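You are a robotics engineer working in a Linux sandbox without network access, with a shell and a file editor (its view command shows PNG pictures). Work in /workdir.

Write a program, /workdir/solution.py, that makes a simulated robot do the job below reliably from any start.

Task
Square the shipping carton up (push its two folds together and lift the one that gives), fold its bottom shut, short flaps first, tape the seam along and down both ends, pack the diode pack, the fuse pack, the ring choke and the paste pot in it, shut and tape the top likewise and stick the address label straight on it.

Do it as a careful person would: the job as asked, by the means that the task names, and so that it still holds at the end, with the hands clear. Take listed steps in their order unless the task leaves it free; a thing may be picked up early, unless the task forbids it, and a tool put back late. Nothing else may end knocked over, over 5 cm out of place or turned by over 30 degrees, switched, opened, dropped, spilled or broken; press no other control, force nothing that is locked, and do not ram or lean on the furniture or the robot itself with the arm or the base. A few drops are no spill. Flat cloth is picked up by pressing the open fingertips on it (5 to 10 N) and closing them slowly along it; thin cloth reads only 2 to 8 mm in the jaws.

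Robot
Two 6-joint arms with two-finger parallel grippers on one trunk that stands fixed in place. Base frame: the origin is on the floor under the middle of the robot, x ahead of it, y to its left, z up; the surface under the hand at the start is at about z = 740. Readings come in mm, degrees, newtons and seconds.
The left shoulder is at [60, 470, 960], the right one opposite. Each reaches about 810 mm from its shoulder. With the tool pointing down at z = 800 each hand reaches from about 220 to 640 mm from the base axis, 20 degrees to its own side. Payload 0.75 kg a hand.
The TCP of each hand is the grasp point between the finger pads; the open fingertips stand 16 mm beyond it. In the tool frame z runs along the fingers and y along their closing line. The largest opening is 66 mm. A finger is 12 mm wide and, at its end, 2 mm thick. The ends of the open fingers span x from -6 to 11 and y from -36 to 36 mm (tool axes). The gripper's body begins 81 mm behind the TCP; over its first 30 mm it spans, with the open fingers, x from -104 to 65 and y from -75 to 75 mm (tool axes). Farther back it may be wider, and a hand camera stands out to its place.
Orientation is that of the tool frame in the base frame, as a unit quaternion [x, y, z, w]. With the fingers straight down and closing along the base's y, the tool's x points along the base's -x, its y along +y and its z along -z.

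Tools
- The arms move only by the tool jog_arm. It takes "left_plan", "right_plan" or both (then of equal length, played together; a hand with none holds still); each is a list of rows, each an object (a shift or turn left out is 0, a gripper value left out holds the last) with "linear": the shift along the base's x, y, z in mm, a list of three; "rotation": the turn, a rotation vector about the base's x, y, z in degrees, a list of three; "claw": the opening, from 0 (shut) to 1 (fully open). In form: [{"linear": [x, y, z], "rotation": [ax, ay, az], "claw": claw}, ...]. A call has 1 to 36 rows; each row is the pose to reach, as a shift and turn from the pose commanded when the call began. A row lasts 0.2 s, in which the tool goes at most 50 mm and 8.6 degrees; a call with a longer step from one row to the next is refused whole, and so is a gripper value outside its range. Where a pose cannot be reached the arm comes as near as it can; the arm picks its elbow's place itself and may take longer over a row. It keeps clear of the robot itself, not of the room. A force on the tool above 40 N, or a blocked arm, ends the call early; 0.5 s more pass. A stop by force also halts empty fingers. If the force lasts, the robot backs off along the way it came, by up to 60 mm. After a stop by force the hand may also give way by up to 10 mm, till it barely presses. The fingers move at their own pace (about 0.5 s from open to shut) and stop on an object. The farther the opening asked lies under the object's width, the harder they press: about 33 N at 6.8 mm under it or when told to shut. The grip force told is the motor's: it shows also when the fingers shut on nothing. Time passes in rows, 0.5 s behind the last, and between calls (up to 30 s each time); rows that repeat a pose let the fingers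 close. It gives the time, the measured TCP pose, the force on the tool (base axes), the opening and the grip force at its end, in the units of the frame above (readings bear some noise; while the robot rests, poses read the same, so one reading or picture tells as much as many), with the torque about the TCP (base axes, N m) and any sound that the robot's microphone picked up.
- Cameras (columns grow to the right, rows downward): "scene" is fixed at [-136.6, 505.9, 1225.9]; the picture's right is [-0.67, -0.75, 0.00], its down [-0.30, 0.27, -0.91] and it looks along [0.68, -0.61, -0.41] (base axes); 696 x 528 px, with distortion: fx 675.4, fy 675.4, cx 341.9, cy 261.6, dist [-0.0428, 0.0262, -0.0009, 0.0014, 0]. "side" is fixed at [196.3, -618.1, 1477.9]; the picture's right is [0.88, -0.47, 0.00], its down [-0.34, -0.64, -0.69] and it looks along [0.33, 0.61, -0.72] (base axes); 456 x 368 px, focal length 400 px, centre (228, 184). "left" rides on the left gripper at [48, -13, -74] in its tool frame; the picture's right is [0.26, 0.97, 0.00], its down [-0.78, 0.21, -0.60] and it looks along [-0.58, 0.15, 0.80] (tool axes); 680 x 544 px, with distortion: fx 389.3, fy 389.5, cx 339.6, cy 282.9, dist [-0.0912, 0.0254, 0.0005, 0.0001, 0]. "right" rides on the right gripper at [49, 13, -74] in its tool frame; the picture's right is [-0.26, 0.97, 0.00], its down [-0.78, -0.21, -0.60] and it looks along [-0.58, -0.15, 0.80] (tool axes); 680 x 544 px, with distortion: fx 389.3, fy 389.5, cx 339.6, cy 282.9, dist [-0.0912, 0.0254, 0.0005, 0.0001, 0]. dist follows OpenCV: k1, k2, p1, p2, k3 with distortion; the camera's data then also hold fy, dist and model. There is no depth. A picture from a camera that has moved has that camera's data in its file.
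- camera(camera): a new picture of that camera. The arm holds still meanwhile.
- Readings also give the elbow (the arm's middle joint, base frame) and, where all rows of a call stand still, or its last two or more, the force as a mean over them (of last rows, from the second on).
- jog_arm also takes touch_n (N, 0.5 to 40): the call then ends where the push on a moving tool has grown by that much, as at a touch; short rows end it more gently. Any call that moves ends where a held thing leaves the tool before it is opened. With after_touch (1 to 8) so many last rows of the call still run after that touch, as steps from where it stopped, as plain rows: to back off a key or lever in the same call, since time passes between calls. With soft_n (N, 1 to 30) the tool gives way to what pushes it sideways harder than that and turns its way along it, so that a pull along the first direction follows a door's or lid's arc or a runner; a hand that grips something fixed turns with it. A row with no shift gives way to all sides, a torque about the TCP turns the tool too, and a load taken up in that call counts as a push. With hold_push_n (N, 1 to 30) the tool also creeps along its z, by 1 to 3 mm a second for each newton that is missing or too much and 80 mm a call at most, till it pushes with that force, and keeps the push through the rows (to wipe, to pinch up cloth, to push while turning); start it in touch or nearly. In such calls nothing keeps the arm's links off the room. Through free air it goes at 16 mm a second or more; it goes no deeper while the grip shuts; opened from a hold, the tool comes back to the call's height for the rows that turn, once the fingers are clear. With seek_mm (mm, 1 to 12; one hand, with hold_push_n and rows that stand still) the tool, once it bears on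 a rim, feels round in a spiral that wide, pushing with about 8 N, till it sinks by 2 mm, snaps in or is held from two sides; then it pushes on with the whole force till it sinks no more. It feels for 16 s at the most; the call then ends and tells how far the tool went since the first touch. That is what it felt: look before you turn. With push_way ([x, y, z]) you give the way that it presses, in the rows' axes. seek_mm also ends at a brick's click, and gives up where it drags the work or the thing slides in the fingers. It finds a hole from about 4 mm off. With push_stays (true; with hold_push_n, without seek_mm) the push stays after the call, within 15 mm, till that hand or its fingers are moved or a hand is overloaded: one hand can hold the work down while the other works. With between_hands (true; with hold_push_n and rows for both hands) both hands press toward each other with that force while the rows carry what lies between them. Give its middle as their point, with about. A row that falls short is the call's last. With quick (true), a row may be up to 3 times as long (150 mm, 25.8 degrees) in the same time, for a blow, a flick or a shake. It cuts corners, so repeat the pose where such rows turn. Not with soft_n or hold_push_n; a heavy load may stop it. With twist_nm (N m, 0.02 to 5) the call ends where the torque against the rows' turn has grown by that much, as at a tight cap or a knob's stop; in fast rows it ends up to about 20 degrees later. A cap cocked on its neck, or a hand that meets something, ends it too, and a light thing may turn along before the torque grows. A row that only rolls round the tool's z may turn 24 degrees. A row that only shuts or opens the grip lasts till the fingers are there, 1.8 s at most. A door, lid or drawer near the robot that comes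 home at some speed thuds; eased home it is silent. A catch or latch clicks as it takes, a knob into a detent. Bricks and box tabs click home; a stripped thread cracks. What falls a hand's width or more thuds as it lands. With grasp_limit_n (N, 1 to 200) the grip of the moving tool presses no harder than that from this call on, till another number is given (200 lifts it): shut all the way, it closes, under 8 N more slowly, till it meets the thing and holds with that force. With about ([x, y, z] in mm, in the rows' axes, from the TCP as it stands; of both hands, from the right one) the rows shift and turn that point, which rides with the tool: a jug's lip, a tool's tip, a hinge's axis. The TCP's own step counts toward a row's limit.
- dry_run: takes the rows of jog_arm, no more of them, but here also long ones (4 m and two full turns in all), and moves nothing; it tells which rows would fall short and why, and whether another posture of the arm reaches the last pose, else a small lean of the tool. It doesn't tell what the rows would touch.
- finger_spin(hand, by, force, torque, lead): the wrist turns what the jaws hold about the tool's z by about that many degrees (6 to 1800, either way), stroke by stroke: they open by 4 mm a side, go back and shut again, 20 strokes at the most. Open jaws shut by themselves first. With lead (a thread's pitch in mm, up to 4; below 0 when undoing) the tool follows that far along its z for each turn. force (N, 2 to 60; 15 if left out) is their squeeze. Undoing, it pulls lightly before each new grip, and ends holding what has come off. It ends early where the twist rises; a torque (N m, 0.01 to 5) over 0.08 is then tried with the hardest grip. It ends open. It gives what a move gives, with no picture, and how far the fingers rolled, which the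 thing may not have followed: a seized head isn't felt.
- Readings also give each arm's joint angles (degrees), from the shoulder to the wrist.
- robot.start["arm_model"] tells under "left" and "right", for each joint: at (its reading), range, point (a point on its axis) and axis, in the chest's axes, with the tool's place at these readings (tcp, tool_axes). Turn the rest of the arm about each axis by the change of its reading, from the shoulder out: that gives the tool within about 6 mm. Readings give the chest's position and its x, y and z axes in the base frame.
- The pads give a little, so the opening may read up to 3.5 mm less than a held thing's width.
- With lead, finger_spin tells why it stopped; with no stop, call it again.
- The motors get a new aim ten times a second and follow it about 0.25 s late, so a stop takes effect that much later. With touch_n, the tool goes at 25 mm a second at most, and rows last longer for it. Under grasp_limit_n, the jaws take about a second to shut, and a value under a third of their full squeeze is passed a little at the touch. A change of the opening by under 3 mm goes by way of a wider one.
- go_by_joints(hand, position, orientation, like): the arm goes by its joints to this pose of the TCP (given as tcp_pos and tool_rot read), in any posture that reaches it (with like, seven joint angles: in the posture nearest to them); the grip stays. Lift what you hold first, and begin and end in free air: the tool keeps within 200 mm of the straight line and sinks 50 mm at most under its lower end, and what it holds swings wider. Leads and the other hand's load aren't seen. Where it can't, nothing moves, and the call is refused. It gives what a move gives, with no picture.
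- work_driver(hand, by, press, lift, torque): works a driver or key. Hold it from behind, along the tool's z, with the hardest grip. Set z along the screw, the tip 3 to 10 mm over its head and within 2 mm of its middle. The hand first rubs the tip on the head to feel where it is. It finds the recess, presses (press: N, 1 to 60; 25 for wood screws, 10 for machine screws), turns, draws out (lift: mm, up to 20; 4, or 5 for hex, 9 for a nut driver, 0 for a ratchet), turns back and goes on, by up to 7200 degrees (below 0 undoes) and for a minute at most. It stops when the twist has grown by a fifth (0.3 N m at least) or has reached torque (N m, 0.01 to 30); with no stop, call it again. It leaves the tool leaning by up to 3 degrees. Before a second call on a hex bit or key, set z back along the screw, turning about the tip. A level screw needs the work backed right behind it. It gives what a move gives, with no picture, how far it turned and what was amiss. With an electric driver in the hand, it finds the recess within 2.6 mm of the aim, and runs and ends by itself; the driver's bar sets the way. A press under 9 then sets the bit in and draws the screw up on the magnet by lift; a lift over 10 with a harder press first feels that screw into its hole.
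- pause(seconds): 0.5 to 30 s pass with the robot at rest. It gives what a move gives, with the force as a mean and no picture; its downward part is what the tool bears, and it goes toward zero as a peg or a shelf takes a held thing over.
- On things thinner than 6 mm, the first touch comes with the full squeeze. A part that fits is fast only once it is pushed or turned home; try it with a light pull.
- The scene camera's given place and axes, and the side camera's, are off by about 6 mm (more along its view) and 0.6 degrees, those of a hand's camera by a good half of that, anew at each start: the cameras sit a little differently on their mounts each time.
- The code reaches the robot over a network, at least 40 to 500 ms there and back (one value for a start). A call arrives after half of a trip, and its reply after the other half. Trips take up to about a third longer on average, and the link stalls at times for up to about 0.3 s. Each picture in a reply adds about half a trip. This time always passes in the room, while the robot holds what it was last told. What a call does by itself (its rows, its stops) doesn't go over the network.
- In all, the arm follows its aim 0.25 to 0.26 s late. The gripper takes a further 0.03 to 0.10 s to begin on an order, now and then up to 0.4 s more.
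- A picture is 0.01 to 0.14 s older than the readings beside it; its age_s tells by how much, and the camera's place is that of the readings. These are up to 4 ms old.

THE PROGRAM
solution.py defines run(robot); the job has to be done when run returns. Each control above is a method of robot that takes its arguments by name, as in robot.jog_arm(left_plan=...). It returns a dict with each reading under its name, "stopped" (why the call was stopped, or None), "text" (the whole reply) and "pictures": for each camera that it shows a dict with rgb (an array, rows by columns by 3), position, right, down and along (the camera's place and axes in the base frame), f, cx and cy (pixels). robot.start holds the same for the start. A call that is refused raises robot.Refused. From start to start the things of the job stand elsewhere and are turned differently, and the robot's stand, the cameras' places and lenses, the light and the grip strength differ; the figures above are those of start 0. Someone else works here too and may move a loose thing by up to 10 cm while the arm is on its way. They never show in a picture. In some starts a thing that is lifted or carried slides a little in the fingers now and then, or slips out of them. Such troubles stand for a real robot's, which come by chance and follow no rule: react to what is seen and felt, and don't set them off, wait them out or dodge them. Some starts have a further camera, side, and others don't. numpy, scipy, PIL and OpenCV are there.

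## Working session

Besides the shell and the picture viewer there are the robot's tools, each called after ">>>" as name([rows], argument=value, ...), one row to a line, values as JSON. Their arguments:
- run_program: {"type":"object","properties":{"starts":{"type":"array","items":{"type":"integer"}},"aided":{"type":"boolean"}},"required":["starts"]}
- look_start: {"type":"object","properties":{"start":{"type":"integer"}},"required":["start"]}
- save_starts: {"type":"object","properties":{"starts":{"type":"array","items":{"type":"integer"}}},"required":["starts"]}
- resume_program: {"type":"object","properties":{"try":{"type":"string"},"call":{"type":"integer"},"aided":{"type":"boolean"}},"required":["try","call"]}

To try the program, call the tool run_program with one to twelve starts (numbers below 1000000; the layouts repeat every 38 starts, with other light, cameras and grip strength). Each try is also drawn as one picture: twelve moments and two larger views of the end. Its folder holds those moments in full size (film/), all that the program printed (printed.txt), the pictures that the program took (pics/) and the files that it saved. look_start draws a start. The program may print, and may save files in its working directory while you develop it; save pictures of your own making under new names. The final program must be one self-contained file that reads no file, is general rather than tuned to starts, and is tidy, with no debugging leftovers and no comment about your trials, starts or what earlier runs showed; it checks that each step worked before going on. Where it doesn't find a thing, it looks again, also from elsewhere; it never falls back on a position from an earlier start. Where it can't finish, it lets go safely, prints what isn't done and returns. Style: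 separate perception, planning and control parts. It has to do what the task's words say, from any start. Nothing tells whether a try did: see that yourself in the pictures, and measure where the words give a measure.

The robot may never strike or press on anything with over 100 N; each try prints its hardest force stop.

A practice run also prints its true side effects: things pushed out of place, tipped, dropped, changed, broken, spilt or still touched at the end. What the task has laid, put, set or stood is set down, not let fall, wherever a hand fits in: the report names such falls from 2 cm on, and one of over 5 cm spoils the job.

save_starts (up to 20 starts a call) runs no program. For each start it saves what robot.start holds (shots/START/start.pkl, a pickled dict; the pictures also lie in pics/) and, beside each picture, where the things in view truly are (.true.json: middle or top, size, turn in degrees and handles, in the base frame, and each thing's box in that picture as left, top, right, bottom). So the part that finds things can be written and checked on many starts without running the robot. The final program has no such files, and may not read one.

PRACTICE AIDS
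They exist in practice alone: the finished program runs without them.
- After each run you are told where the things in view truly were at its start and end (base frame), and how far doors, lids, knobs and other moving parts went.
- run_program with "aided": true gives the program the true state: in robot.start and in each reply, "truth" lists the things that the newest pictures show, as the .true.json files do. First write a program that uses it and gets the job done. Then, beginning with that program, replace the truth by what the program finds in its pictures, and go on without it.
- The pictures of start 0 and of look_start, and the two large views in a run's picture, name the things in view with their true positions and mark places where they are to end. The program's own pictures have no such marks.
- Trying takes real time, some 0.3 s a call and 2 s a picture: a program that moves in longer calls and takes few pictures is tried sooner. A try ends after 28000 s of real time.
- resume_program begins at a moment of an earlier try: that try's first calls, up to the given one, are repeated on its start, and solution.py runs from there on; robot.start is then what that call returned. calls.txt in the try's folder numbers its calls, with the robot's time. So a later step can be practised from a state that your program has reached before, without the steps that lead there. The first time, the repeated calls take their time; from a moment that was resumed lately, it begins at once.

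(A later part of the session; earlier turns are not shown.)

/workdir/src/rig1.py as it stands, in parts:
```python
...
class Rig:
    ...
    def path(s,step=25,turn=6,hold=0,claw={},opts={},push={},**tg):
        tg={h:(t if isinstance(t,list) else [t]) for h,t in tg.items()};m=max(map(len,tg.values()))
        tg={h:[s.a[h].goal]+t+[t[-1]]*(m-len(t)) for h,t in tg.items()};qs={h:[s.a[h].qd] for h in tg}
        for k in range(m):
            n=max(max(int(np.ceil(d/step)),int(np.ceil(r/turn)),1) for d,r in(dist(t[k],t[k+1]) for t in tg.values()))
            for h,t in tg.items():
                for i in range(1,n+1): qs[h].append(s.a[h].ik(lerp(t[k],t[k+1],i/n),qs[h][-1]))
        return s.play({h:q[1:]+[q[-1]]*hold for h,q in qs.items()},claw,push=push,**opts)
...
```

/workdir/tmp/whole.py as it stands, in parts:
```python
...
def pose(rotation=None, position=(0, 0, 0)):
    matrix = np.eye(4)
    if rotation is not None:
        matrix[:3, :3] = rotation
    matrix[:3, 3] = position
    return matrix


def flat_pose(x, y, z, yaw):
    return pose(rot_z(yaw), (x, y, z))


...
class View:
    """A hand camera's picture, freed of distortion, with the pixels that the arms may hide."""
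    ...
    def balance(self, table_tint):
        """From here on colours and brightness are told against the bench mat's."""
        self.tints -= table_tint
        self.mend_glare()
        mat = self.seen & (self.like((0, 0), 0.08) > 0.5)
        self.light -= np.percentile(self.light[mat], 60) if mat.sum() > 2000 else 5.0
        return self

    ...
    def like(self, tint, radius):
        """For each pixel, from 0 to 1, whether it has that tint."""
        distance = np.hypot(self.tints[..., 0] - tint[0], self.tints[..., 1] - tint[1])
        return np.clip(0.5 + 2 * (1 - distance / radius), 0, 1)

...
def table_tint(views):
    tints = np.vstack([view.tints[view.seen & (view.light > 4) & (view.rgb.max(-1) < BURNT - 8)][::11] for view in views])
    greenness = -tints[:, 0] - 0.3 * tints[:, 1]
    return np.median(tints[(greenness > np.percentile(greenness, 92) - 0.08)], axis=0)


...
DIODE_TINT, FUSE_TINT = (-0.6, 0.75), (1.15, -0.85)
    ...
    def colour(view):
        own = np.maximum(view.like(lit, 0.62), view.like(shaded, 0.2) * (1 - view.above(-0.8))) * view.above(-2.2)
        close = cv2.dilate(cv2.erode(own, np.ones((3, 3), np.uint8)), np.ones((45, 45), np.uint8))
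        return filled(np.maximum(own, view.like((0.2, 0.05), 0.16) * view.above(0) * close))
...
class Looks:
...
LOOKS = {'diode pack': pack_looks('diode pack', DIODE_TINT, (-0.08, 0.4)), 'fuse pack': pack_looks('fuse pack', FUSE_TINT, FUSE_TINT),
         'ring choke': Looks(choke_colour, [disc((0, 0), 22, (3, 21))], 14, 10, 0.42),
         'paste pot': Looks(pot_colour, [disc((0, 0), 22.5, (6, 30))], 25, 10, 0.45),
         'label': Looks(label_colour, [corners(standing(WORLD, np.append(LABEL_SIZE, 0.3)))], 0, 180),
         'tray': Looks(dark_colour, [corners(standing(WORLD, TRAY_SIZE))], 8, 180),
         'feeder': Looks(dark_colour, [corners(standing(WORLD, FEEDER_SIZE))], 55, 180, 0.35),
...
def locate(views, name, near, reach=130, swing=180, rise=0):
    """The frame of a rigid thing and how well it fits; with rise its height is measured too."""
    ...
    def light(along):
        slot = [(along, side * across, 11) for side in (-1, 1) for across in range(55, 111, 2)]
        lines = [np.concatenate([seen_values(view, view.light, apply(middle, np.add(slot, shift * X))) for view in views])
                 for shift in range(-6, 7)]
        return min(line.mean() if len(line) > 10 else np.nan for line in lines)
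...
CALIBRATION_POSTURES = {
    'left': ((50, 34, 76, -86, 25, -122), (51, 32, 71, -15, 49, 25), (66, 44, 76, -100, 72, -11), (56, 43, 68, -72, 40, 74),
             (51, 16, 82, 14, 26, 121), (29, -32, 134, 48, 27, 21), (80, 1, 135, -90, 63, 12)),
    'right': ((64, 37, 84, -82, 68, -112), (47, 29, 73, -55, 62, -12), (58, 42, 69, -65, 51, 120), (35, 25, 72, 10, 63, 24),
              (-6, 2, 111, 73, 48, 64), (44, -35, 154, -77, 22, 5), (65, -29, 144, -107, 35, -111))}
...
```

```bash
cd /workdir; cat > tmp/m.py <<'E'
import sys,glob,cv2,numpy as np
d,a,b,cols,w=sys.argv[1],int(sys.argv[2]),int(sys.argv[3]),int(sys.argv[4]),int(sys.argv[5])
fs=[f for f in sorted(glob.glob(f'runs/{d}/pics/*.png')) if a<=int(f.split('/')[-1].split('_')[0])<=b]
ims=[]
for f in fs:
    im=cv2.resize(cv2.imread(f),(w,w*4//5),interpolation=cv2.INTER_AREA); cv2.putText(im,f.split('/')[-1][:-4],(3,14),0,0.5,(0,255,255),1); ims.append(im)
while len(ims)%cols: ims.append(ims[0]*0)
cv2.imwrite(sys.argv[6],np.vstack([np.hstack(ims[i:i+cols]) for i in range(0,len(ims),cols)]))
E
python tmp/m.py 079_start1141 656 664 3 480 tmp/a.png; python tmp/m.py 079_start1174 150 290 6 270 tmp/b.png; sed -n 215,285p prog/c_perception.py; grep -n "^def search" -A25 prog/c_perception.py; cat runs/079_start1141/pics/664_right.json
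```

```text
    return 2 * view.like(TAPE_TINT, 0.3) - 1


def filled(votes):
    """The patches that have the votes, with their holes filled and with the pixel that blur takes from their edge."""
    mask = cv2.morphologyEx((votes > 0.5).astype(np.uint8), cv2.MORPH_CLOSE, np.ones((7, 7), np.uint8))
    outlines, _ = cv2.findContours(mask, cv2.RETR_EXTERNAL, cv2.CHAIN_APPROX_SIMPLE)
    return 2 * cv2.dilate(cv2.drawContours(mask, outlines, -1, 1, -1), np.ones((3, 3), np.uint8)).astype(np.float32) - 1


def pack_colour(lit, shaded):
    def colour(view):
        own = np.maximum(view.like(lit, 0.62), view.like(shaded, 0.2) * (1 - view.above(-0.8))) * view.above(-2.2)
        close = cv2.dilate(cv2.erode(own, np.ones((3, 3), np.uint8)), np.ones((45, 45), np.uint8))
        return filled(np.maximum(own, view.like((0.2, 0.05), 0.16) * view.above(0) * close))
    return colour


def choke_colour(view):
    return filled(view.like((0.55, -1.25), 0.8) * view.above(-2.6) * (1 - view.like(FUSE_TINT, 0.3)))


def pot_colour(view):
    """Grey, and lighter than what lies round it unless it stands alone on the mat."""
    mat, radius = view.like((0, 0), 0.07), FOCAL * 33 / max(view.frame[2, 3] - 750, 100)
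    wide = (cv2.distanceTransform((cv2.blur(mat, (5, 5)) < 0.5).astype(np.uint8), cv2.DIST_L2, 5) > radius) & view.seen
    alone = (cv2.distanceTransform((~wide).astype(np.uint8), cv2.DIST_L2, 5) > 1.4 * radius).astype(np.float32)
    grey = view.like(GREY_TINT, 0.1 + 0.03 * alone) * (1 - mat) * view.seen
    around = cv2.blur(grey * np.clip(view.light + 1, -0.5, 0.5), (int(4 * radius),) * 2) - 1 - 0.7 * alone
    return 2 * cv2.morphologyEx(grey * view.above(around + 0.23), cv2.MORPH_CLOSE, np.ones((9, 9), np.uint8)) - 1


def disc(centre, radius, heights):
    return np.array([(centre[0] + radius * cos(a), centre[1] + radius * sin(a), z) for a in range(0, 360, 20) for z in heights])


def brick(low, high):
    return corners(block(WORLD, low, high))


@dataclass
class Looks:
    """How a rigid thing shows: its colour, convex parts in its frame, and the height of its outline."""
    colour: object
    parts: list
    height: float
    period: int = 360
    good_fit: float = 0.5

    @property
    def centre(self):
        return np.append(np.mean([part[:, :2].mean(0) for part in self.parts], axis=0), 0)

    def centred(self):
        return replace(self, parts=[part - self.centre for part in self.parts])


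def pack_looks(name, *tints):
    return Looks(pack_colour(*tints), [corners(standing(WORLD, GOODS[name]))], GOODS[name][2] * 0.7, 180, 0.45)


LOOKS = {'diode pack': pack_looks('diode pack', DIODE_TINT, (-0.08, 0.4)), 'fuse pack': pack_looks('fuse pack', FUSE_TINT, FUSE_TINT),
         'ring choke': Looks(choke_colour, [disc((0, 0), 22, (3, 21))], 14, 10, 0.42),
         'paste pot': Looks(pot_colour, [disc((0, 0), 22.5, (6, 30))], 25, 10, 0.45),
         'label': Looks(label_colour, [corners(standing(WORLD, np.append(LABEL_SIZE, 0.3)))], 0, 180),
         'tray': Looks(dark_colour, [corners(standing(WORLD, TRAY_SIZE))], 8, 180),
         'feeder': Looks(dark_colour, [corners(standing(WORLD, FEEDER_SIZE))], 55, 180, 0.35),
         'gun': Looks(red_colour, [disc(HUB[:2], 36.7, (23.5,)), brick((-296, 22, -14), (-167, 42, 13))], 15),
         'flat carton': Looks(board_colour, [corners(solid) for solid in flat_carton(WORLD).blocks()], 6, 180)}


340:def search(views, looks, near, reach, swing):
341-    """The likeliest place within reach and swing of the frame near, from a map as seen from above."""
342-    cell, size = 4.0, max(np.abs(np.vstack(looks.parts)[:, :2]).max() * 1.42, 30) + 16
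343-    half, border = int(size / cell), int((reach + size) / cell) + 1
344-    grid = np.arange(-border, border + 1) * cell
345-    plane = near[:3, 3] + np.dstack([*np.meshgrid(grid, grid), np.full((len(grid),) * 2, looks.height)])
346-    votes = counts = 0
347-    for view in views:
348-        pixels = view.project(plane).astype(np.float32)
349-        votes = votes + cv2.remap((looks.colour(view) * view.seen).astype(np.float32), pixels, None, cv2.INTER_LINEAR)
350-        counts = counts + cv2.remap(view.seen.astype(np.float32), pixels, None, cv2.INTER_LINEAR)
351-    above = (votes / (counts + 0.3)).astype(np.float32)
352-    found = []
353-    for turned in np.arange(-min(swing, looks.period / 2), min(swing, looks.period / 2 - 1) + 1, 10):
354-        mask = np.zeros((2 * half + 1,) * 2, np.uint8)
355-        for part in looks.parts:
356-            outline = (part @ (rot_z(turned) @ near[:3, :3]).T)[:, :2] / cell + half
357-            cv2.fillConvexPoly(mask, cv2.convexHull(outline.round().astype(np.int32)), 1)
358-        rim = cv2.dilate(mask, np.ones((7, 7), np.uint8)) - mask
359-        match = cv2.matchTemplate(above, (mask / mask.sum() - 0.7 * rim / rim.sum()).astype(np.float32), cv2.TM_CCORR)
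360-        _, best, _, corner = cv2.minMaxLoc(match)
361-        found.append((best, *(np.array(corner) + half - border) * cell, turned))
362-    return nudged(near, max(found)[1:])
363-
364-
365-def locate(views, name, near, reach=130, swing=180, rise=0):
{"position": [394.2, -111.9, 978.7], "right": [-0.8779, -0.4778, -0.033], "down": [-0.4004, 0.6944, 0.5979], "along": [-0.2628, 0.538, -0.8009], "f": 389.3, "cx": 339.6, "cy": 282.9, "fy": 389.5, "dist": [-0.0912, 0.0254, 0.0005, 0.0001, 0], "model": "radial", "age_s": 0.016}
```

View /workdir/tmp/a.png

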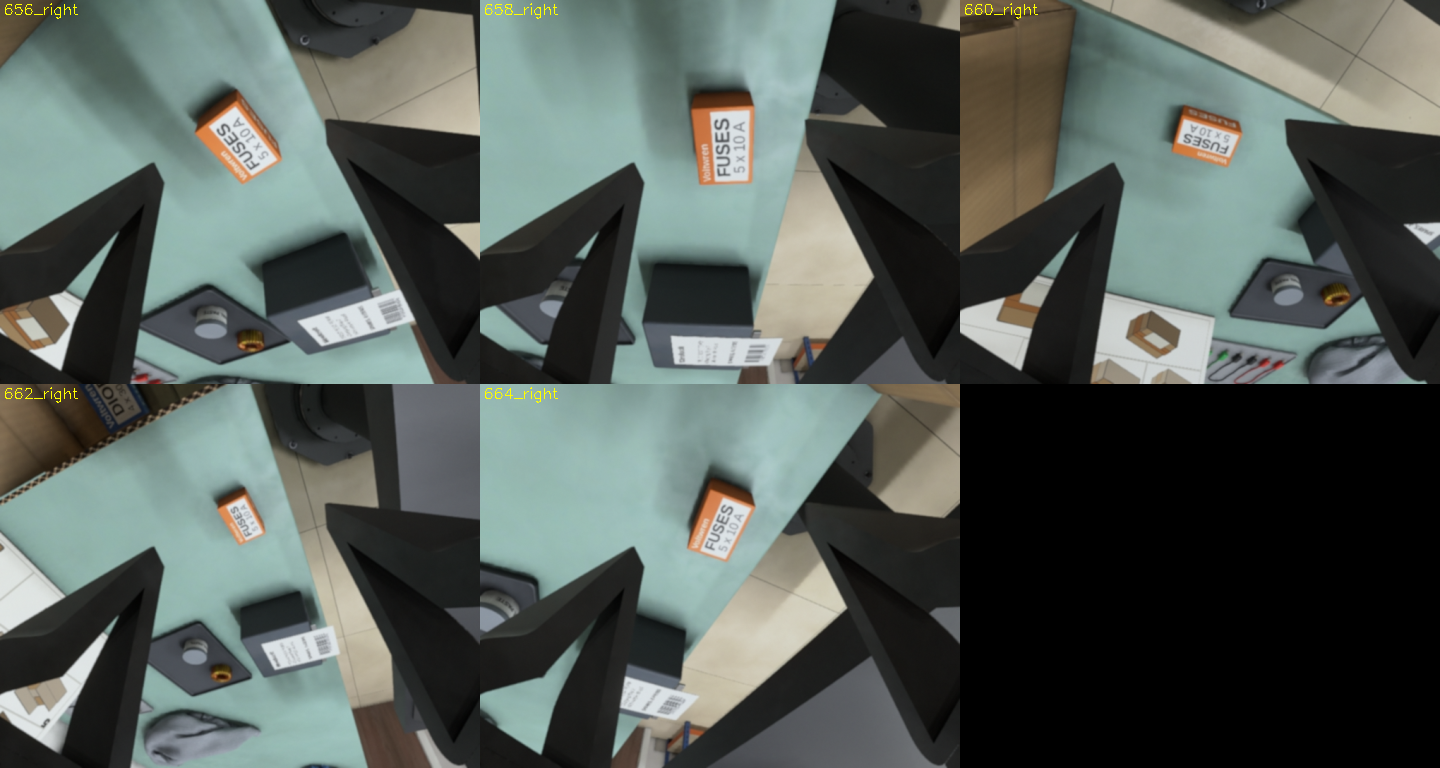

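View /workdir/tmp/b.png

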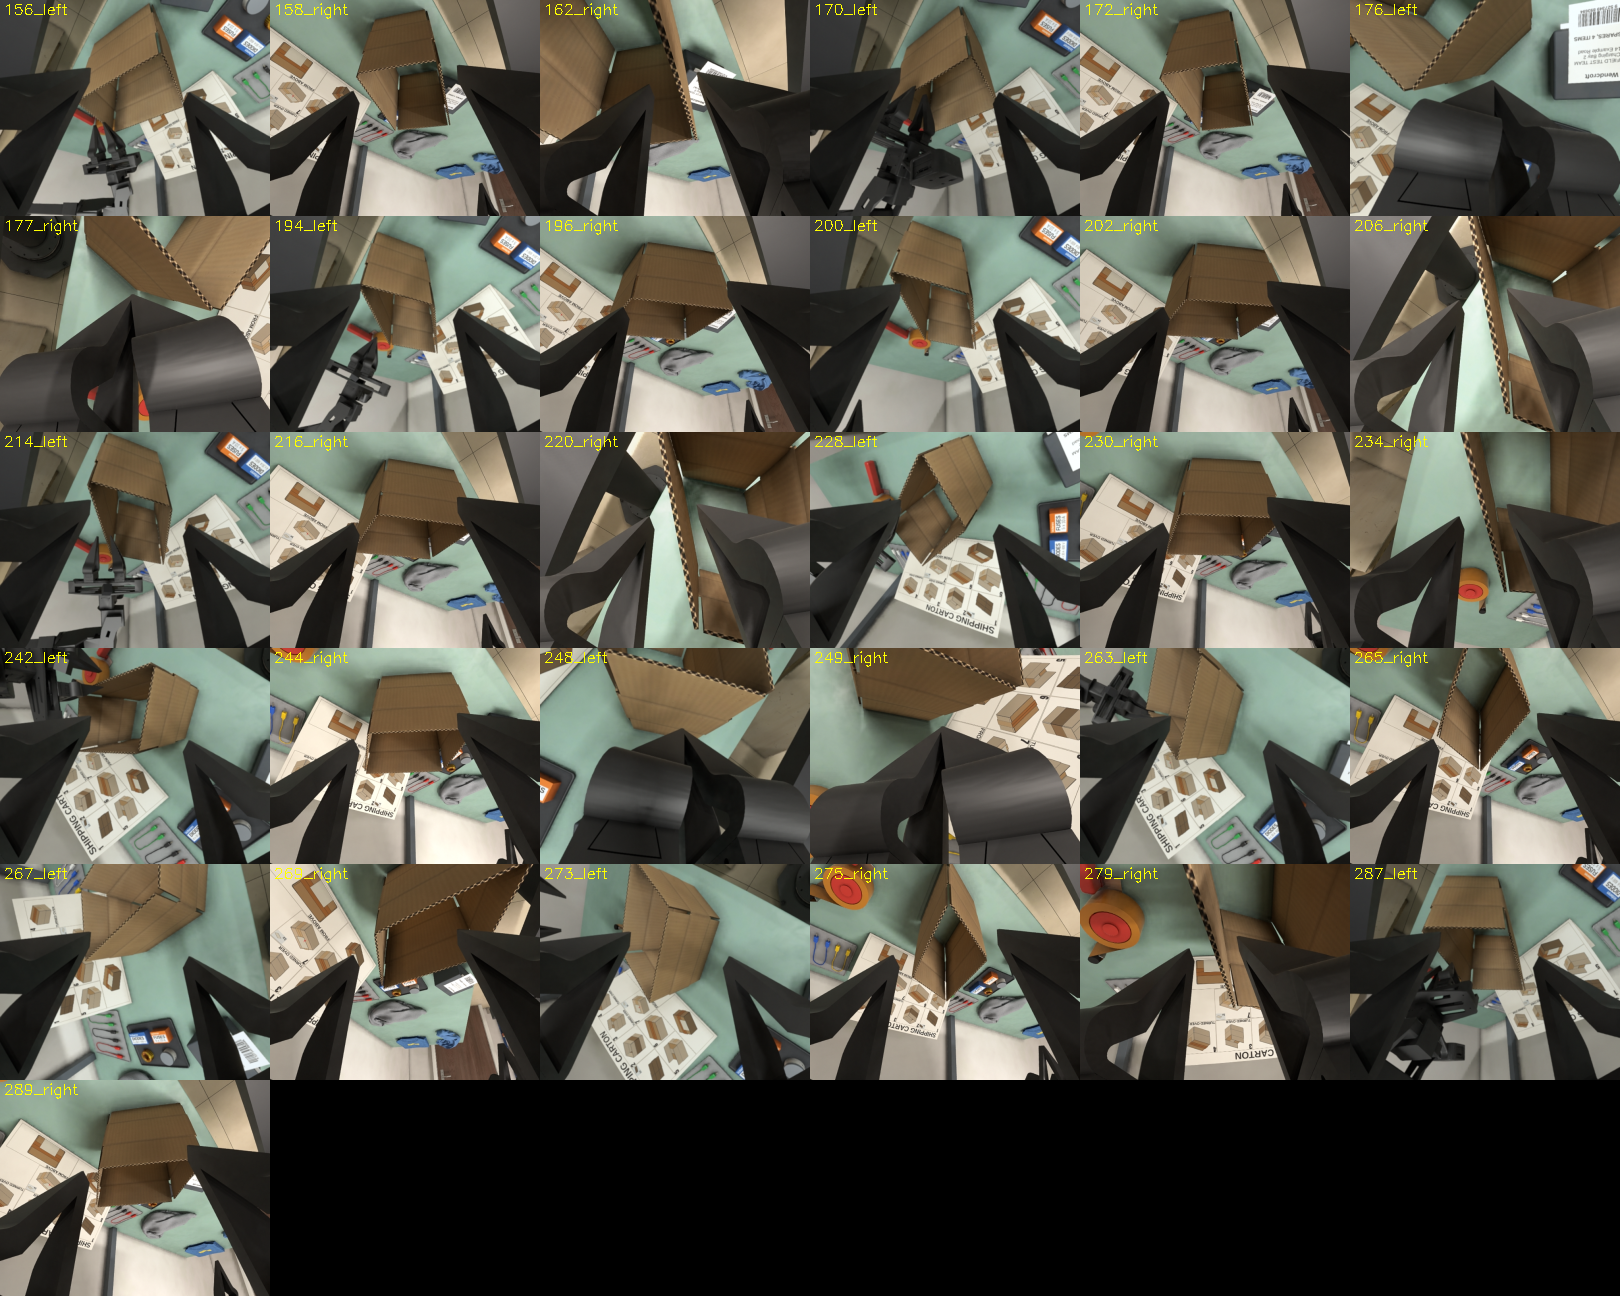

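```bash
cd /workdir; sed -n 1,110p prog/c_perception.py; grep -n "def table_tint" -A14 prog/c_perception.py; grep -n "_TINT.*=" prog/c_perception.py | head; grep -n "    def picture" -A16 prog/e_control.py; sed -n 72,110p dev.py; grep -n "^def fit" -A32 prog/c_perception.py
```

```text
from b_models import *


# ======================================================================================
# Perception: the hand cameras' pictures, their calibration, and models fitted to colours
# ======================================================================================

FOCAL, CENTRE, PICTURE = 365.0, np.array([340.0, 283.0]), (680, 544)
BURNT = 248


class View:
    """A hand camera's picture, freed of distortion, with the pixels that the arms may hide."""

    def __init__(self, hand, picture, readings, frame, arms):
        self.hand, self.readings, self.frame = hand, readings, frame
        lens = np.array([[picture['f'], 0, picture['cx']], [0, picture.get('fy', picture['f']), picture['cy']], [0, 0, 1]])
        ideal = np.array([[FOCAL, 0, CENTRE[0]], [0, FOCAL, CENTRE[1]], [0, 0, 1]])
        maps = cv2.initUndistortRectifyMap(lens, np.array(picture.get('dist', np.zeros(5)), float), None, ideal, PICTURE, cv2.CV_32FC1)
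        self.rgb = cv2.remap(picture['rgb'], *maps, cv2.INTER_LINEAR, borderMode=cv2.BORDER_REPLICATE)
        inside = cv2.remap(np.ones(picture['rgb'].shape[:2], np.uint8), *maps, cv2.INTER_NEAREST)
        dark = cv2.dilate((cv2.blur(self.rgb, (3, 3)).max(-1) < 75).astype(np.uint8), np.ones((5, 5), np.uint8))
        self.seen = inside > (dark & self.covered(arms))
        red, green, blue = cv2.split(np.log(cv2.GaussianBlur(self.rgb, (0, 0), 0.7).astype(np.float32) + 4))
        self.tints, self.light = np.dstack([red - green, blue - green]), green

    def covered(self, balls):
        """The mask of the pixels in front of which the balls lie."""
        mask = np.zeros(PICTURE[::-1], np.uint8)
        for centre, radius in zip(apply(inverse(self.frame), balls[:, :3]), balls[:, 3]):
            if centre[2] > radius + 25 and np.abs(centre[:2]).max() < 2 * centre[2]:
                pixel = CENTRE + FOCAL * centre[:2] / centre[2]
                cv2.circle(mask, tuple(pixel.astype(int)), int(FOCAL * (radius + 6) * np.linalg.norm(centre) / centre[2] ** 2), 1, -1)
        return mask

    def balance(self, table_tint):
        """From here on colours and brightness are told against the bench mat's."""
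        self.tints -= table_tint
        self.mend_glare()
        mat = self.seen & (self.like((0, 0), 0.08) > 0.5)
        self.light -= np.percentile(self.light[mat], 60) if mat.sum() > 2000 else 5.0
        return self

    def mend_glare(self):
        """Where the picture is burnt out, pale green is the mat, yellow is board or tape, and white is brighter than the mat."""
        red, green, blue = np.moveaxis(self.rgb > BURNT, -1, 0)
        warmth, blueness = np.moveaxis(self.tints, -1, 0)
        yellow = red & (blueness < -0.08)
        blueness[yellow & green] = np.minimum(blueness[yellow & green], BOARD_TINT[1])
        warmth[yellow] = np.maximum(warmth[yellow], BOARD_TINT[0] + (BOARD_TINT[1] - blueness[yellow]) / 2)
        self.tints[green & (self.rgb[..., 0] < BURNT - 12)] = 0
        self.light[green & blue & (warmth != 0)] += 0.25

    def like(self, tint, radius):
        """For each pixel, from 0 to 1, whether it has that tint."""
        distance = np.hypot(self.tints[..., 0] - tint[0], self.tints[..., 1] - tint[1])
        return np.clip(0.5 + 2 * (1 - distance / radius), 0, 1)

    def above(self, light):
        return np.clip(0.5 + (self.light - light) / 0.2, 0, 1)

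    def project(self, points):
        local = (np.asarray(points, float) - self.frame[:3, 3]) @ self.frame[:3, :3]
        return CENTRE + FOCAL * local[..., :2] / np.maximum(local[..., 2:], 20)

    def rays(self, pixels):
        flat = (np.asarray(pixels, float) - CENTRE) / FOCAL
        rays = np.concatenate([flat, np.ones(flat.shape[:-1] + (1,))], -1) @ self.frame[:3, :3].T
        return rays / np.linalg.norm(rays, axis=-1, keepdims=True)


def find_tracks(views):
    """Spots that several pictures show. For each sighting: the spot's number, the view's, and the pixel."""
    sift, matcher = cv2.SIFT_create(1200, contrastThreshold=0.025, enable_precise_upscale=True), cv2.BFMatcher()
    pixels, looks = [], []
    for view in views:
        mask = cv2.erode(view.seen.astype(np.uint8), np.ones((15, 15), np.uint8))
        spots, described = sift.detectAndCompute(cv2.cvtColor(view.rgb, cv2.COLOR_RGB2GRAY), mask)
        pixels.append(np.array([spot.pt for spot in spots]).reshape(-1, 2))
        looks.append(np.sqrt(described / described.sum(1, keepdims=True)) if len(spots) > 10 else None)
    starts = np.cumsum([0] + [len(found) for found in pixels])
    pairs = []
    for a, b in itertools.combinations([k for k, look in enumerate(looks) if look is not None], 2):
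        matches = np.array([(best.queryIdx, best.trainIdx) for best, second in matcher.knnMatch(looks[a], looks[b], 2)
                            if best.distance < 0.78 * second.distance], int).reshape(-1, 2)
        normal = np.cross(views[a].rays(pixels[a][matches[:, 0]]), unit(views[b].frame[:3, 3] - views[a].frame[:3, 3]))
        matches = matches[np.abs((normal * views[b].rays(pixels[b][matches[:, 1]])).sum(1)) < sin(14)]
        if len(matches) >= 12:
            _, agree = cv2.findEssentialMat(pixels[a][matches[:, 0]], pixels[b][matches[:, 1]], FOCAL, tuple(CENTRE),
                                            cv2.USAC_ACCURATE, 0.999, 1.2)
            if agree is not None and agree.sum() >= 11:
                pairs.append(matches[agree[:, 0] > 0] + starts[[a, b]])
    if not pairs:
        raise Trouble('the pictures share no features')
    pairs = np.vstack(pairs)
    _, spot = connected_components(coo_matrix((np.ones(len(pairs)), pairs.T), (starts[-1],) * 2), directed=False)
    owner = np.repeat(np.arange(len(views)), np.diff(starts))
    single = np.unique(np.column_stack([spot, owner]), axis=0, return_index=True)[1]
    kept = single[np.bincount(spot[single])[spot[single]] >= 3]
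    return np.unique(spot[kept], return_inverse=True)[1], owner[kept], np.vstack(pixels)[kept]


def calibrate(views):
    """Adjusts each arm's joint offsets and camera mount until all the pictures agree.

    Returns offsets and mount by hand, the spots that were found, and the error left in the angles.
    """
    spot, owner, pixels = find_tracks(views)
    count = spot.max() + 1
    prior = np.tile((0.5, 0.5, 0.5, 3, 3, 3, 0.35, 0.35, 0.35, 2.5, 2.5, 2.5), 2) ** -2.0
157:def table_tint(views):
158-    tints = np.vstack([view.tints[view.seen & (view.light > 4) & (view.rgb.max(-1) < BURNT - 8)][::11] for view in views])
159-    greenness = -tints[:, 0] - 0.3 * tints[:, 1]
160-    return np.median(tints[(greenness > np.percentile(greenness, 92) - 0.08)], axis=0)
161-
162-
163-def find_card(spots, table):
164-    """A block for the leaning instruction card, from the spots that lie in its plane."""
165-    spots = spots[(spots[:, 2] > table + 25) & (np.abs(spots[:, 0] - 760) < 200)]
166-    rng = np.random.default_rng(0)
167-    trials = [(a, unit(np.cross(b - a, c - a) + 1e-9)) for a, b, c in rng.choice(spots, (300, 3))]
168-    members = [np.abs((spots - point) @ normal) < 3 for point, normal in trials if 0.3 < abs(normal[2]) < 0.7]
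169-    printed = spots[max(members, key=np.sum)]
170-    normal = np.linalg.svd(printed - printed.mean(0), full_matrices=False)[2][2]
171-    frame = pose(axes_from(normal * np.sign(normal[2]), Z), printed.mean(0))
179:BOARD_TINT, TAPE_TINT, RED_TINT, GREY_TINT = (0.39, -0.27), (0.62, -0.74), (1.2, -0.03), (0.16, 0.1)
180:DIODE_TINT, FUSE_TINT = (-0.6, 0.75), (1.15, -0.85)
244:    def picture(self, hand):
245-        picture = self.take(self.robot.camera(camera=hand))['pictures'][hand]
246-        balls = [np.column_stack(arm_balls(arm.hand, arm.joints, arm.tool_balls(arm.gap))) for arm in self.arms.values()]
247-        view = View(hand, picture, self[hand].readings, self[hand].camera, np.vstack(balls))
248-        view.seen &= view.covered(np.vstack([moved_balls(arm.tool, arm.load) for arm in self.arms.values()])) == 0
249-        return view if self[hand].tint is None else view.balance(self[hand].tint)
    def _w(self,goal,*a,_f=getattr(Job,_k),_k=_k,**k):
        print(SPY.n,'  '+_k,goal.middle[:2].round(),round(yaw_of(goal.frame))); return _f(self,goal,*a,**k)
    setattr(Job,_k,_w)
TRIES=SETTINGS.get('tries',TRIES)
if os.path.exists('/workdir/patch.py'): exec(open('/workdir/patch.py').read())
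def run(robot):
    global SPY, JOB
    sys.stdout=open('out.txt','w',buffering=1); SPY=Spy(robot); JOB=job=Job(SPY); first=0; states={}; t0=time.time()
    if 'resume' in SETTINGS:
        r,first=SETTINGS['resume']; n=os.getcwd().split('start')[-1]; states=pickle.load(open(f'/workdir/runs/{r:03d}_start{n}/states.pkl','rb'))
        SPY.n,was,SPY.truth=states[first]; was=rich(was); vars(job.scene).update(vars(was.scene))
        for h in HANDS: vars(job.rig[h]).update(vars(was.rig[h]))
        vars(job.eyes).update(vars(was.eyes)); vars(job).update({k:v for k,v in vars(was).items() if k not in('rig','scene','eyes')}); job.rig.rng=was.rig.rng; job.rig.take(robot.start)
    try:
        for k,(name,stage) in list(enumerate(job.stages()))[first:SETTINGS.get('until',99)]:
            if k not in SETTINGS.get('only',range(99)): continue
            states[k]=pickle.loads(pickle.dumps((SPY.n,plain(job),SPY.truth))); STAGE[0]=k; print(f"== {k} {name} call {SPY.n} t{SPY.last.get('t',0):.0f} real {time.time()-t0:.0f}")
            try: job.attempt(stage) if not SETTINGS.get('once') else stage()
            except Trouble as e:
                if k not in SETTINGS.get('goon',()): raise
                print(SPY.n,'SKIPPED',repr(e)); job.give_up()
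            states[k+1]=pickle.loads(pickle.dumps((SPY.n,plain(job),SPY.truth)))
            pickle.dump(states,open('states.pkl','wb'))
    except Exception as e:
        print(SPY.n,'FAILED',(repr(e),[f.name for f in traceback.extract_tb(e.__traceback__)[1:]]) if isinstance(e,Trouble) else traceback.format_exc(limit=-4))
        try: job.give_up()
        except Exception as e: print(SPY.n,'give_up FAILED',traceback.format_exc(limit=-2))
    print(f"== end call {SPY.n} t{SPY.last.get('t',0):.0f} real {time.time()-t0:.0f} cpu {time.process_time():.0f}")
    pickle.dump(states,open('states.pkl','wb')); pickle.dump(SHOTS,open('shots.pkl','wb'))
298:def fit(views, colour, shape, steps, rounds=6):
299-    """The values, sought from zero on, at which the parts shape(values) cover the colour best.
300-
301-    Also returns how well they do: the agreement just inside and outside the outline, from -1 to 1.
302-    """
303-    maps = [(colour(view) * view.seen).astype(np.float32) for view in views]
304-
305-    def score(values):
306-        parts = shape(values)
307-        covers = [cover(view, parts) for view in views]
308-        return sum(cv2.mean(votes[window], mask)[0] * cv2.countNonZero(mask) for votes, (window, mask) in zip(maps, covers))
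309-
310-    values, steps = np.zeros(len(steps)), np.array(steps, float)
311-    best = score(values)
312-    for _ in range(rounds):
313-        for _ in range(8):
314-            start = values
315-            for step in np.diag(steps)[steps > 0]:
316-                for trial in (values + step, values - step):
317-                    if (found := score(trial)) > best:
318-                        values, best = trial, found
319-                        break
320-            if values is start:
321-                break
322-            if (found := score(2 * values - start)) > best:
323-                values, best = 2 * values - start, found
324-        steps /= 2
325-    inside, outside = [], []
326-    for view, votes in zip(views, maps):
327-        window, mask = cover(view, shape(values))
328-        rim, seen = np.ones((11, 11), np.uint8), view.seen[window]
329-        inside.append(votes[window][seen & (mask > cv2.erode(mask, rim))])
330-        outside.append(votes[window][seen & (mask < cv2.dilate(mask, rim))])
```

```bash
cd /workdir; cat > tmp/x1.py <<'E'
import sys,glob,json; sys.path.insert(0,'tmp')
from whole import *
def load(f):
    p=json.load(open(f[:-4]+'.json')); p['rgb']=cv2.imread(f)[...,::-1].copy()
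    fr=pose(np.array([p['right'],p['down'],p['along']]).T,p['position'])
    v=View('right',p,None,fr,np.zeros((0,4))); v.seen&=cv2.blur(v.rgb,(9,9)).max(-1)>48; return v
def views(d,h): return sorted(glob.glob(f'runs/{d}/pics/*_{h}.png'))
if __name__=='__main__':
  out=[]
  fs=views('079_start1141','right'); n=len(CALIBRATION_POSTURES['right'])
  t=table_tint([load(f) for f in fs[1:1+n]]); print(t,n,[f[-14:] for f in fs[:n+2]])
  for f in fs[-5:-2]:
    v=load(f).balance(t); c=LOOKS['fuse pack'].colour(v)
    o=(v.tints[...,0]>0.7)&(v.light>-0.8)
    o=cv2.erode(o.astype(np.uint8),np.ones((3,3),np.uint8))>0
    hull=cv2.fillConvexPoly(np.zeros(o.shape,np.uint8),cv2.convexHull(np.argwhere(o[:300,250:430])[:,::-1]+(250,0)),1)>0
    w=hull&(v.light>0.05)
    print(np.percentile(v.tints[o&hull],(10,50,90),axis=0).T.round(2),np.percentile(v.tints[w],(10,50,90),axis=0).T.round(2),np.percentile(v.light[w],(10,50,90)))
    print(locate([v],'fuse pack',flat_pose(344,-18,740,-85),125)[1])
    out.append(np.vstack([v.rgb[50:300,200:460],np.dstack([(c[50:300,200:460]+1)*127]*3),np.dstack([v.like(FUSE_TINT,0.62)[50:300,200:460]*255]*3)]))
  cv2.imwrite('tmp/a.png',np.hstack(out)[...,::-1].astype(np.uint8))
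E
python tmp/x1.py
```

```text
[-0.20340109 -0.04082203] 7 ['/000_right.png', '/029_right.png', '/032_right.png', '/035_right.png', '/037_right.png', '/040_right.png', '/044_right.png', '/047_right.png', '/065_right.png']
[[ 0.71  0.72  0.76]
 [-0.62 -0.58 -0.55]] [[ 0.17  0.18  0.29]
 [-0.01  0.05  0.06]] [0.1109314  0.25719142 0.27644587]
0.23149663
[[ 0.73  0.74  0.76]
 [-0.52 -0.5  -0.48]] [[ 0.18  0.2   0.32]
 [-0.02  0.04  0.05]] [0.07665253 0.18048859 0.22094345]
0.109722346
[[ 0.72  0.76  0.81]
 [-0.71 -0.65 -0.61]] [[ 0.17  0.18  0.29]
 [-0.02  0.05  0.06]] [0.09149218 0.21472502 0.28917789]
0.22510695
```

View /workdir/tmp/a.png

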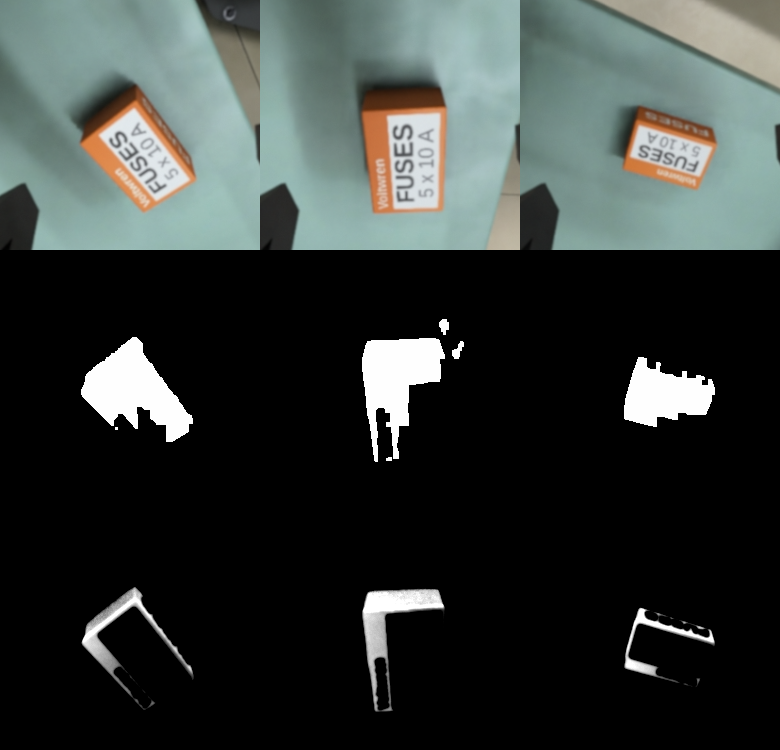

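```bash
cd /workdir; sed -n 8,19p dev.py | cut -c1-420; sed -n 22,50p dev.py | cut -c1-300; grep -n "^def on_flap" -A16 prog/d_stages.py; grep -n "^def folding_stances" -A5 prog/d_stages.py; grep -c "sprang back" runs/07[2-8]_*/out.txt | grep -v ":0"; ls -d runs/07[2-8]_* | wc -l; ls -d runs/0[67]*_start{34,72,110}; python build.py until=7 tries=2
```

```text
    def __getattr__(s, name):
        def call(**kw):
            rep=getattr(s.r,name)(**kw); s.n+=1; s.note(rep)
            extra=[l for l in rep['text'].split('\n') if not l.startswith(('stops so far','t:','left_','right_','chest','left joints','right joints'))]
            if extra and name!='camera' and extra!=['heard: rip']: print(s.n,'!!',extra)
            return rep
        return call
SHOTS=[]; SPY=None; STAGE=['']; TRACE=open('trace.txt','w',buffering=1) if 'runs' in os.getcwd() else None
def callers(): return '>'.join(f.name for f in traceback.extract_stack() if f.name not in('run','attempt','<module>','callers','picture','play','call','<listcomp>') and 'solution' in f.filename)
_init=View.__init__
def init(self,hand,picture,readings,frame,arms):
    _init(self,hand,picture,readings,frame,arms)
View.__init__=init
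_play=Rig.play
def play(self,rows,gaps=None,pushes=None):
    try: _play(self,rows,gaps,pushes)
    finally:
        if TRACE: print(SPY.n,f"t{SPY.last.get('t',0):.0f}",callers(),state(*rows),tr(),things(),file=TRACE)
        if any(k in callers() for k in SETTINGS.get('snap',())) and 'settle' not in callers(): snap()
def snap():
    for cam in SETTINGS.get('cams',('side',)):
        try: cv2.imwrite(f'snap_{SPY.n:03d}_{cam}.png',SPY.camera(camera=cam)['pictures'][cam]['rgb'][...,::-1])
        except SPY.Refused: pass
def things():
    out=''
    for a in JOB.rig.arms.values():
        name=a.held[0] if a.held else 'gun' if a.hand=='right' and 'gun' in callers() else None
        t=SPY.fresh.get({'gun':'red tape gun','label':'address label'}.get(name,name))
        if t: out+=f" {name}:{np.array(t['centre'],int)}y{t['yaw']:.0f}t{t['tilt']} intool{apply(inverse(a.tool),t['centre']).round().astype(int)}"+(f" M{(a.moment@a.tool[:3,:3])[2]:.2f}" if name=='gun' else '')
    return out+(''.join(' '+l for l in SPY.last['text'].splitlines() if l.startswith('heard')))
Rig.play=play
def plain(x):
    if isinstance(x,(Arm,Rig,Scene,Job,Carton,Eyes)): return ('@',type(x).__name__,{k:plain(v) for k,v in vars(x).items() if k!='robot' and not(k in('scene','rig') and isinstance(x,(Rig,Eyes)))})
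    if isinstance(x,dict): return {k:plain(v) for k,v in x.items()}
    if isinstance(x,tuple) and x and isinstance(x[0],Carton): return [plain(v) for v in x]
    return x
def rich(x):
    if isinstance(x,tuple) and len(x)==3 and isinstance(x[0],str) and x[0]=='@':
        o=object.__new__(globals()[x[1]]); vars(o).update({k:rich(v) for k,v in x[2].items()}); return o
    if isinstance(x,dict): return {k:rich(v) for k,v in x.items()}
    if isinstance(x,list): return [rich(v) for v in x]
473:def on_flap(carton, index, radius=50):
474-    """The fingertip on the outside of a flap at any angle; the stance's azimuth counts from the wall's normal."""
475-    level = carton.walls()[index][0][:3, :3]
476-    hinged = functools.cache(functools.partial(carton.flap, index))
477-
478-    def tool(stance, angle, out):
479-        flap = hinged(angle)
480-        return touching(level @ stance, apply(flap, (BOARD + out, 0, radius)), flap[:3, 0])
481-    return tool
482-
483-
484-def deepest_fold(stance):
485-    """The angle of a flap at which the finger's shank, and no longer its tip, lies against it."""
486-    for angle in range(130, 100, -1):
487-        normal = stance.T @ (cos(angle), 0, sin(angle))
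488-        if (SHANK @ normal).min() > (TIP @ normal).min():
489-            break
494:def folding_stances():
495-    return [(cost + max(126 - deepest_fold(stance), 0), stance) for cost, stance in stances((0, -30, 30), (25, 20, 32, 40))]
496-
497-
498-def plan_short_flaps(scene, carton):
499-    """A flap springs back by two fifths of its fold, so both are folded well into the carton."""
71
runs/076_start34
ls: cannot access 'runs/0[67]*_start72': No such file or directory
ls: cannot access 'runs/0[67]*_start110': No such file or directory
```

>>> run_program(starts=[1174], aided=true)

```text
start 1174: the program ran to its end; ended at 381 s after 141 calls; force stops 0; side effects: none; picture: runs/080_start1174/film.png
truly, at the start (base frame, mm): shipping carton middle [498.0, -49.0, 742.0], turned -99.0 degrees; diode pack middle [668.0, 223.0, 759.0], turned -170.0 degrees; shipping carton inside top [459.0, -43.0, 813.0], turned -99.0 degrees; fuse pack middle [573.0, 206.0, 760.0], turned -170.0 degrees; ring choke middle [658.0, 298.0, 756.0], turned -170.0 degrees; paste pot middle [564.0, 282.0, 760.0], turned -170.0 degrees; address label middle [364.0, 209.0, 815.0], turned -61.0 degrees; label feeder middle [386.0, 221.0, 777.0], turned -61.0 degrees; shipping carton front bottom flap middle [418.0, -36.0, 742.0], turned to 0.0 degrees (shut 90.0, open 0.0); shipping carton left bottom flap middle [426.0, -7.0, 748.0], turned to 0.0 degrees (shut 90.0, open 0.0); shipping carton back bottom flap middle [395.0, -174.0, 751.0], turned to 0.0 degrees (shut 90.0, open 0.0); shipping carton right bottom flap middle [394.0, -205.0, 744.0], turned to -0.0 degrees (shut 90.0, open 0.0); shipping carton left wall middle [503.0, -19.0, 748.0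], turned to 2.0 degrees (shut 90.0, open 0.0); shipping carton back wall middle [476.0, -187.0, 751.0], turned to 178.0 degrees (shut 90.0, open 0.0); shipping carton right wall middle [471.0, -217.0, 744.0], turned to 2.0 degrees (shut 90.0, open 0.0); shipping carton left top flap middle [579.0, -32.0, 748.0], turned to 0.0 degrees (shut 90.0, open 0.0)
truly, at the end (base frame, mm): shipping carton middle [371.0, -54.0, 856.0], turned -69.0 degrees; diode pack middle [668.0, 223.0, 759.0], turned -170.0 degrees; shipping carton inside top [438.0, -28.0, 896.0], turned -69.0 degrees; fuse pack middle [573.0, 206.0, 760.0], turned -170.0 degrees; ring choke middle [658.0, 298.0, 756.0], turned -170.0 degrees; paste pot middle [564.0, 282.0, 760.0], turned -170.0 degrees; address label middle [364.0, 209.0, 815.0], turned -61.0 degrees; shipping carton front bottom flap middle [371.0, -54.0, 938.0], turned to 0.1 degrees (shut 90.0, open 0.0); shipping carton left bottom flap middle [413.0, 32.0, 908.0], turned to 74.5 degrees (shut 90.0, open 0.0); shipping carton right bottom flap middle [464.0, -93.0, 907.0], turned to 75.7 degrees (shut 90.0, open 0.0); shipping carton left wall middle [402.0, 64.0, 856.0], turned to 87.8 degrees (shut 90.0, open 0.0); shipping carton back bottom flap middle [507.0, -7.0, 938.0], turned to -0.1 degrees (shut 90.0, open 0.0); shipping carton right wall middle [476.0, -126.0, 856.0], turned to 87.8 degrees (shut 90.0, open 0.0); shipping carton back wall middle [507.0, -7.0, 856.0], turned to 92.2 degrees (shut 90.0, open 0.0); shipping carton left top flap middle [402.0, 64.0, 779.0], turned to 0.0 degrees (shut 90.0, open 0.0); label feeder middle [386.0, 221.0, 777.0], turned -61.0 degrees
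truly, parts that move: shipping carton front bottom flap turns from 90 (shut) to 0 (open) degrees: 0 at the start, -0.1 to 0.1 on the way, 0.1 at the end; shipping carton left bottom flap turns from 90 (shut) to 0 (open) degrees: 0 at the start, 0 to 125 on the way, 74.5 at the end; shipping carton back bottom flap turns from 90 (shut) to 0 (open) degrees: 0 at the start, -0.2 to 0.1 on the way, -0.1 at the end; shipping carton right bottom flap turns from 90 (shut) to 0 (open) degrees: -0 at the start, -0 to 126.2 on the way, 75.7 at the end; shipping carton left wall turns from 90 (shut) to 0 (open) degrees: 2 at the start, 2 to 135 on the way, 87.8 at the end; shipping carton back wall turns from 90 (shut) to 0 (open) degrees: 178 at the start, 45 to 178 on the way, 92.2 at the end; shipping carton right wall turns from 90 (shut) to 0 (open) degrees: 2 at the start, 2 to 135 on the way, 87.8 at the end; shipping carton left top flap turns from 90 (shut) to 0 (open) degrees: 0 at the start, 0 to 0 on the way, 0 at the end
```

```bash
cd /workdir; cut -c1-230 runs/080_start1174/out.txt; grep -n "fold_short_flaps |\|fold_short_flaps>wait\|fold_short_flaps>approach" runs/080_start1174/trace.txt | cut -c1-260
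```

```text
== 0 calibrating the cameras call 0 t0 real 0
== 1 finding the things call 36 t114 real 103
== 2 making room call 52 t0 real 133
== 3 opening the carton call 52 t0 real 133
52   drag [ 479. -131.] -104
71   see mine[496 -63 739]y-104 sk2 up[0 0 0 0] -> mine[499 -61 739]y-105 sk2 up[0 0 0 0] | true lw=2 c[507 -59 742]y-105t0
94   see mine[499 -61 741]y-105 sk21 up[0 0 0 0] -> mine[498 -60 741]y-104 sk22 up[0 0 0 0] | true lw=22 c[506 -59 742]y-105t0
== 4 squaring the carton call 94 t0 real 227
109   see mine[498 -60 741]y-104 sk90 up[0 0 0 0] -> mine[504 -50 741]y-102 sk92 up[0 0 0 0] | true  c[512 -51 742]y-102t0
== 5 standing the carton up call 109 t0 real 284
109   draw [428. -36.] -70
123   see mine[361 -62 854]y-70 sk92 up[0 0 0 0] -> mine[362 -52 854]y-69 sk86 up[0 0 0 0] | true  c[369 -51 856]y-69t90
== 6 folding the short bottom flaps call 123 t0 real 318
141   see mine[363 -56 854]y-69 sk90 up[73 73  0  0] -> mine[364 -56 854]y-69 sk87 up[92 38  0  0] | true lbf=74 rbf=76 c[371 -54 856]y-69t90
== end call 141 t0 real 357 cpu 20
80:124 t339 fold_short_flaps>approach>travel |l [380 107 986] e[-1 0 -1] F[2 -3 5] g0.2/25  c[369 -51 856]y-69t90 
81:125 t342 fold_short_flaps>approach>travel |r [481 -168 987] e[0 0 0] F[-12 -6 -3] g0.3/25  c[369 -51 856]y-69t90 
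82:128 t345 fold_short_flaps>approach>move |l [387 90 947] e[1 1 0] F[1 -2 5] g0.2/26 |r [474 -149 946] e[0 1 0] F[2 1 4] g0.3/26  c[369 -51 856]y-69t90 
```

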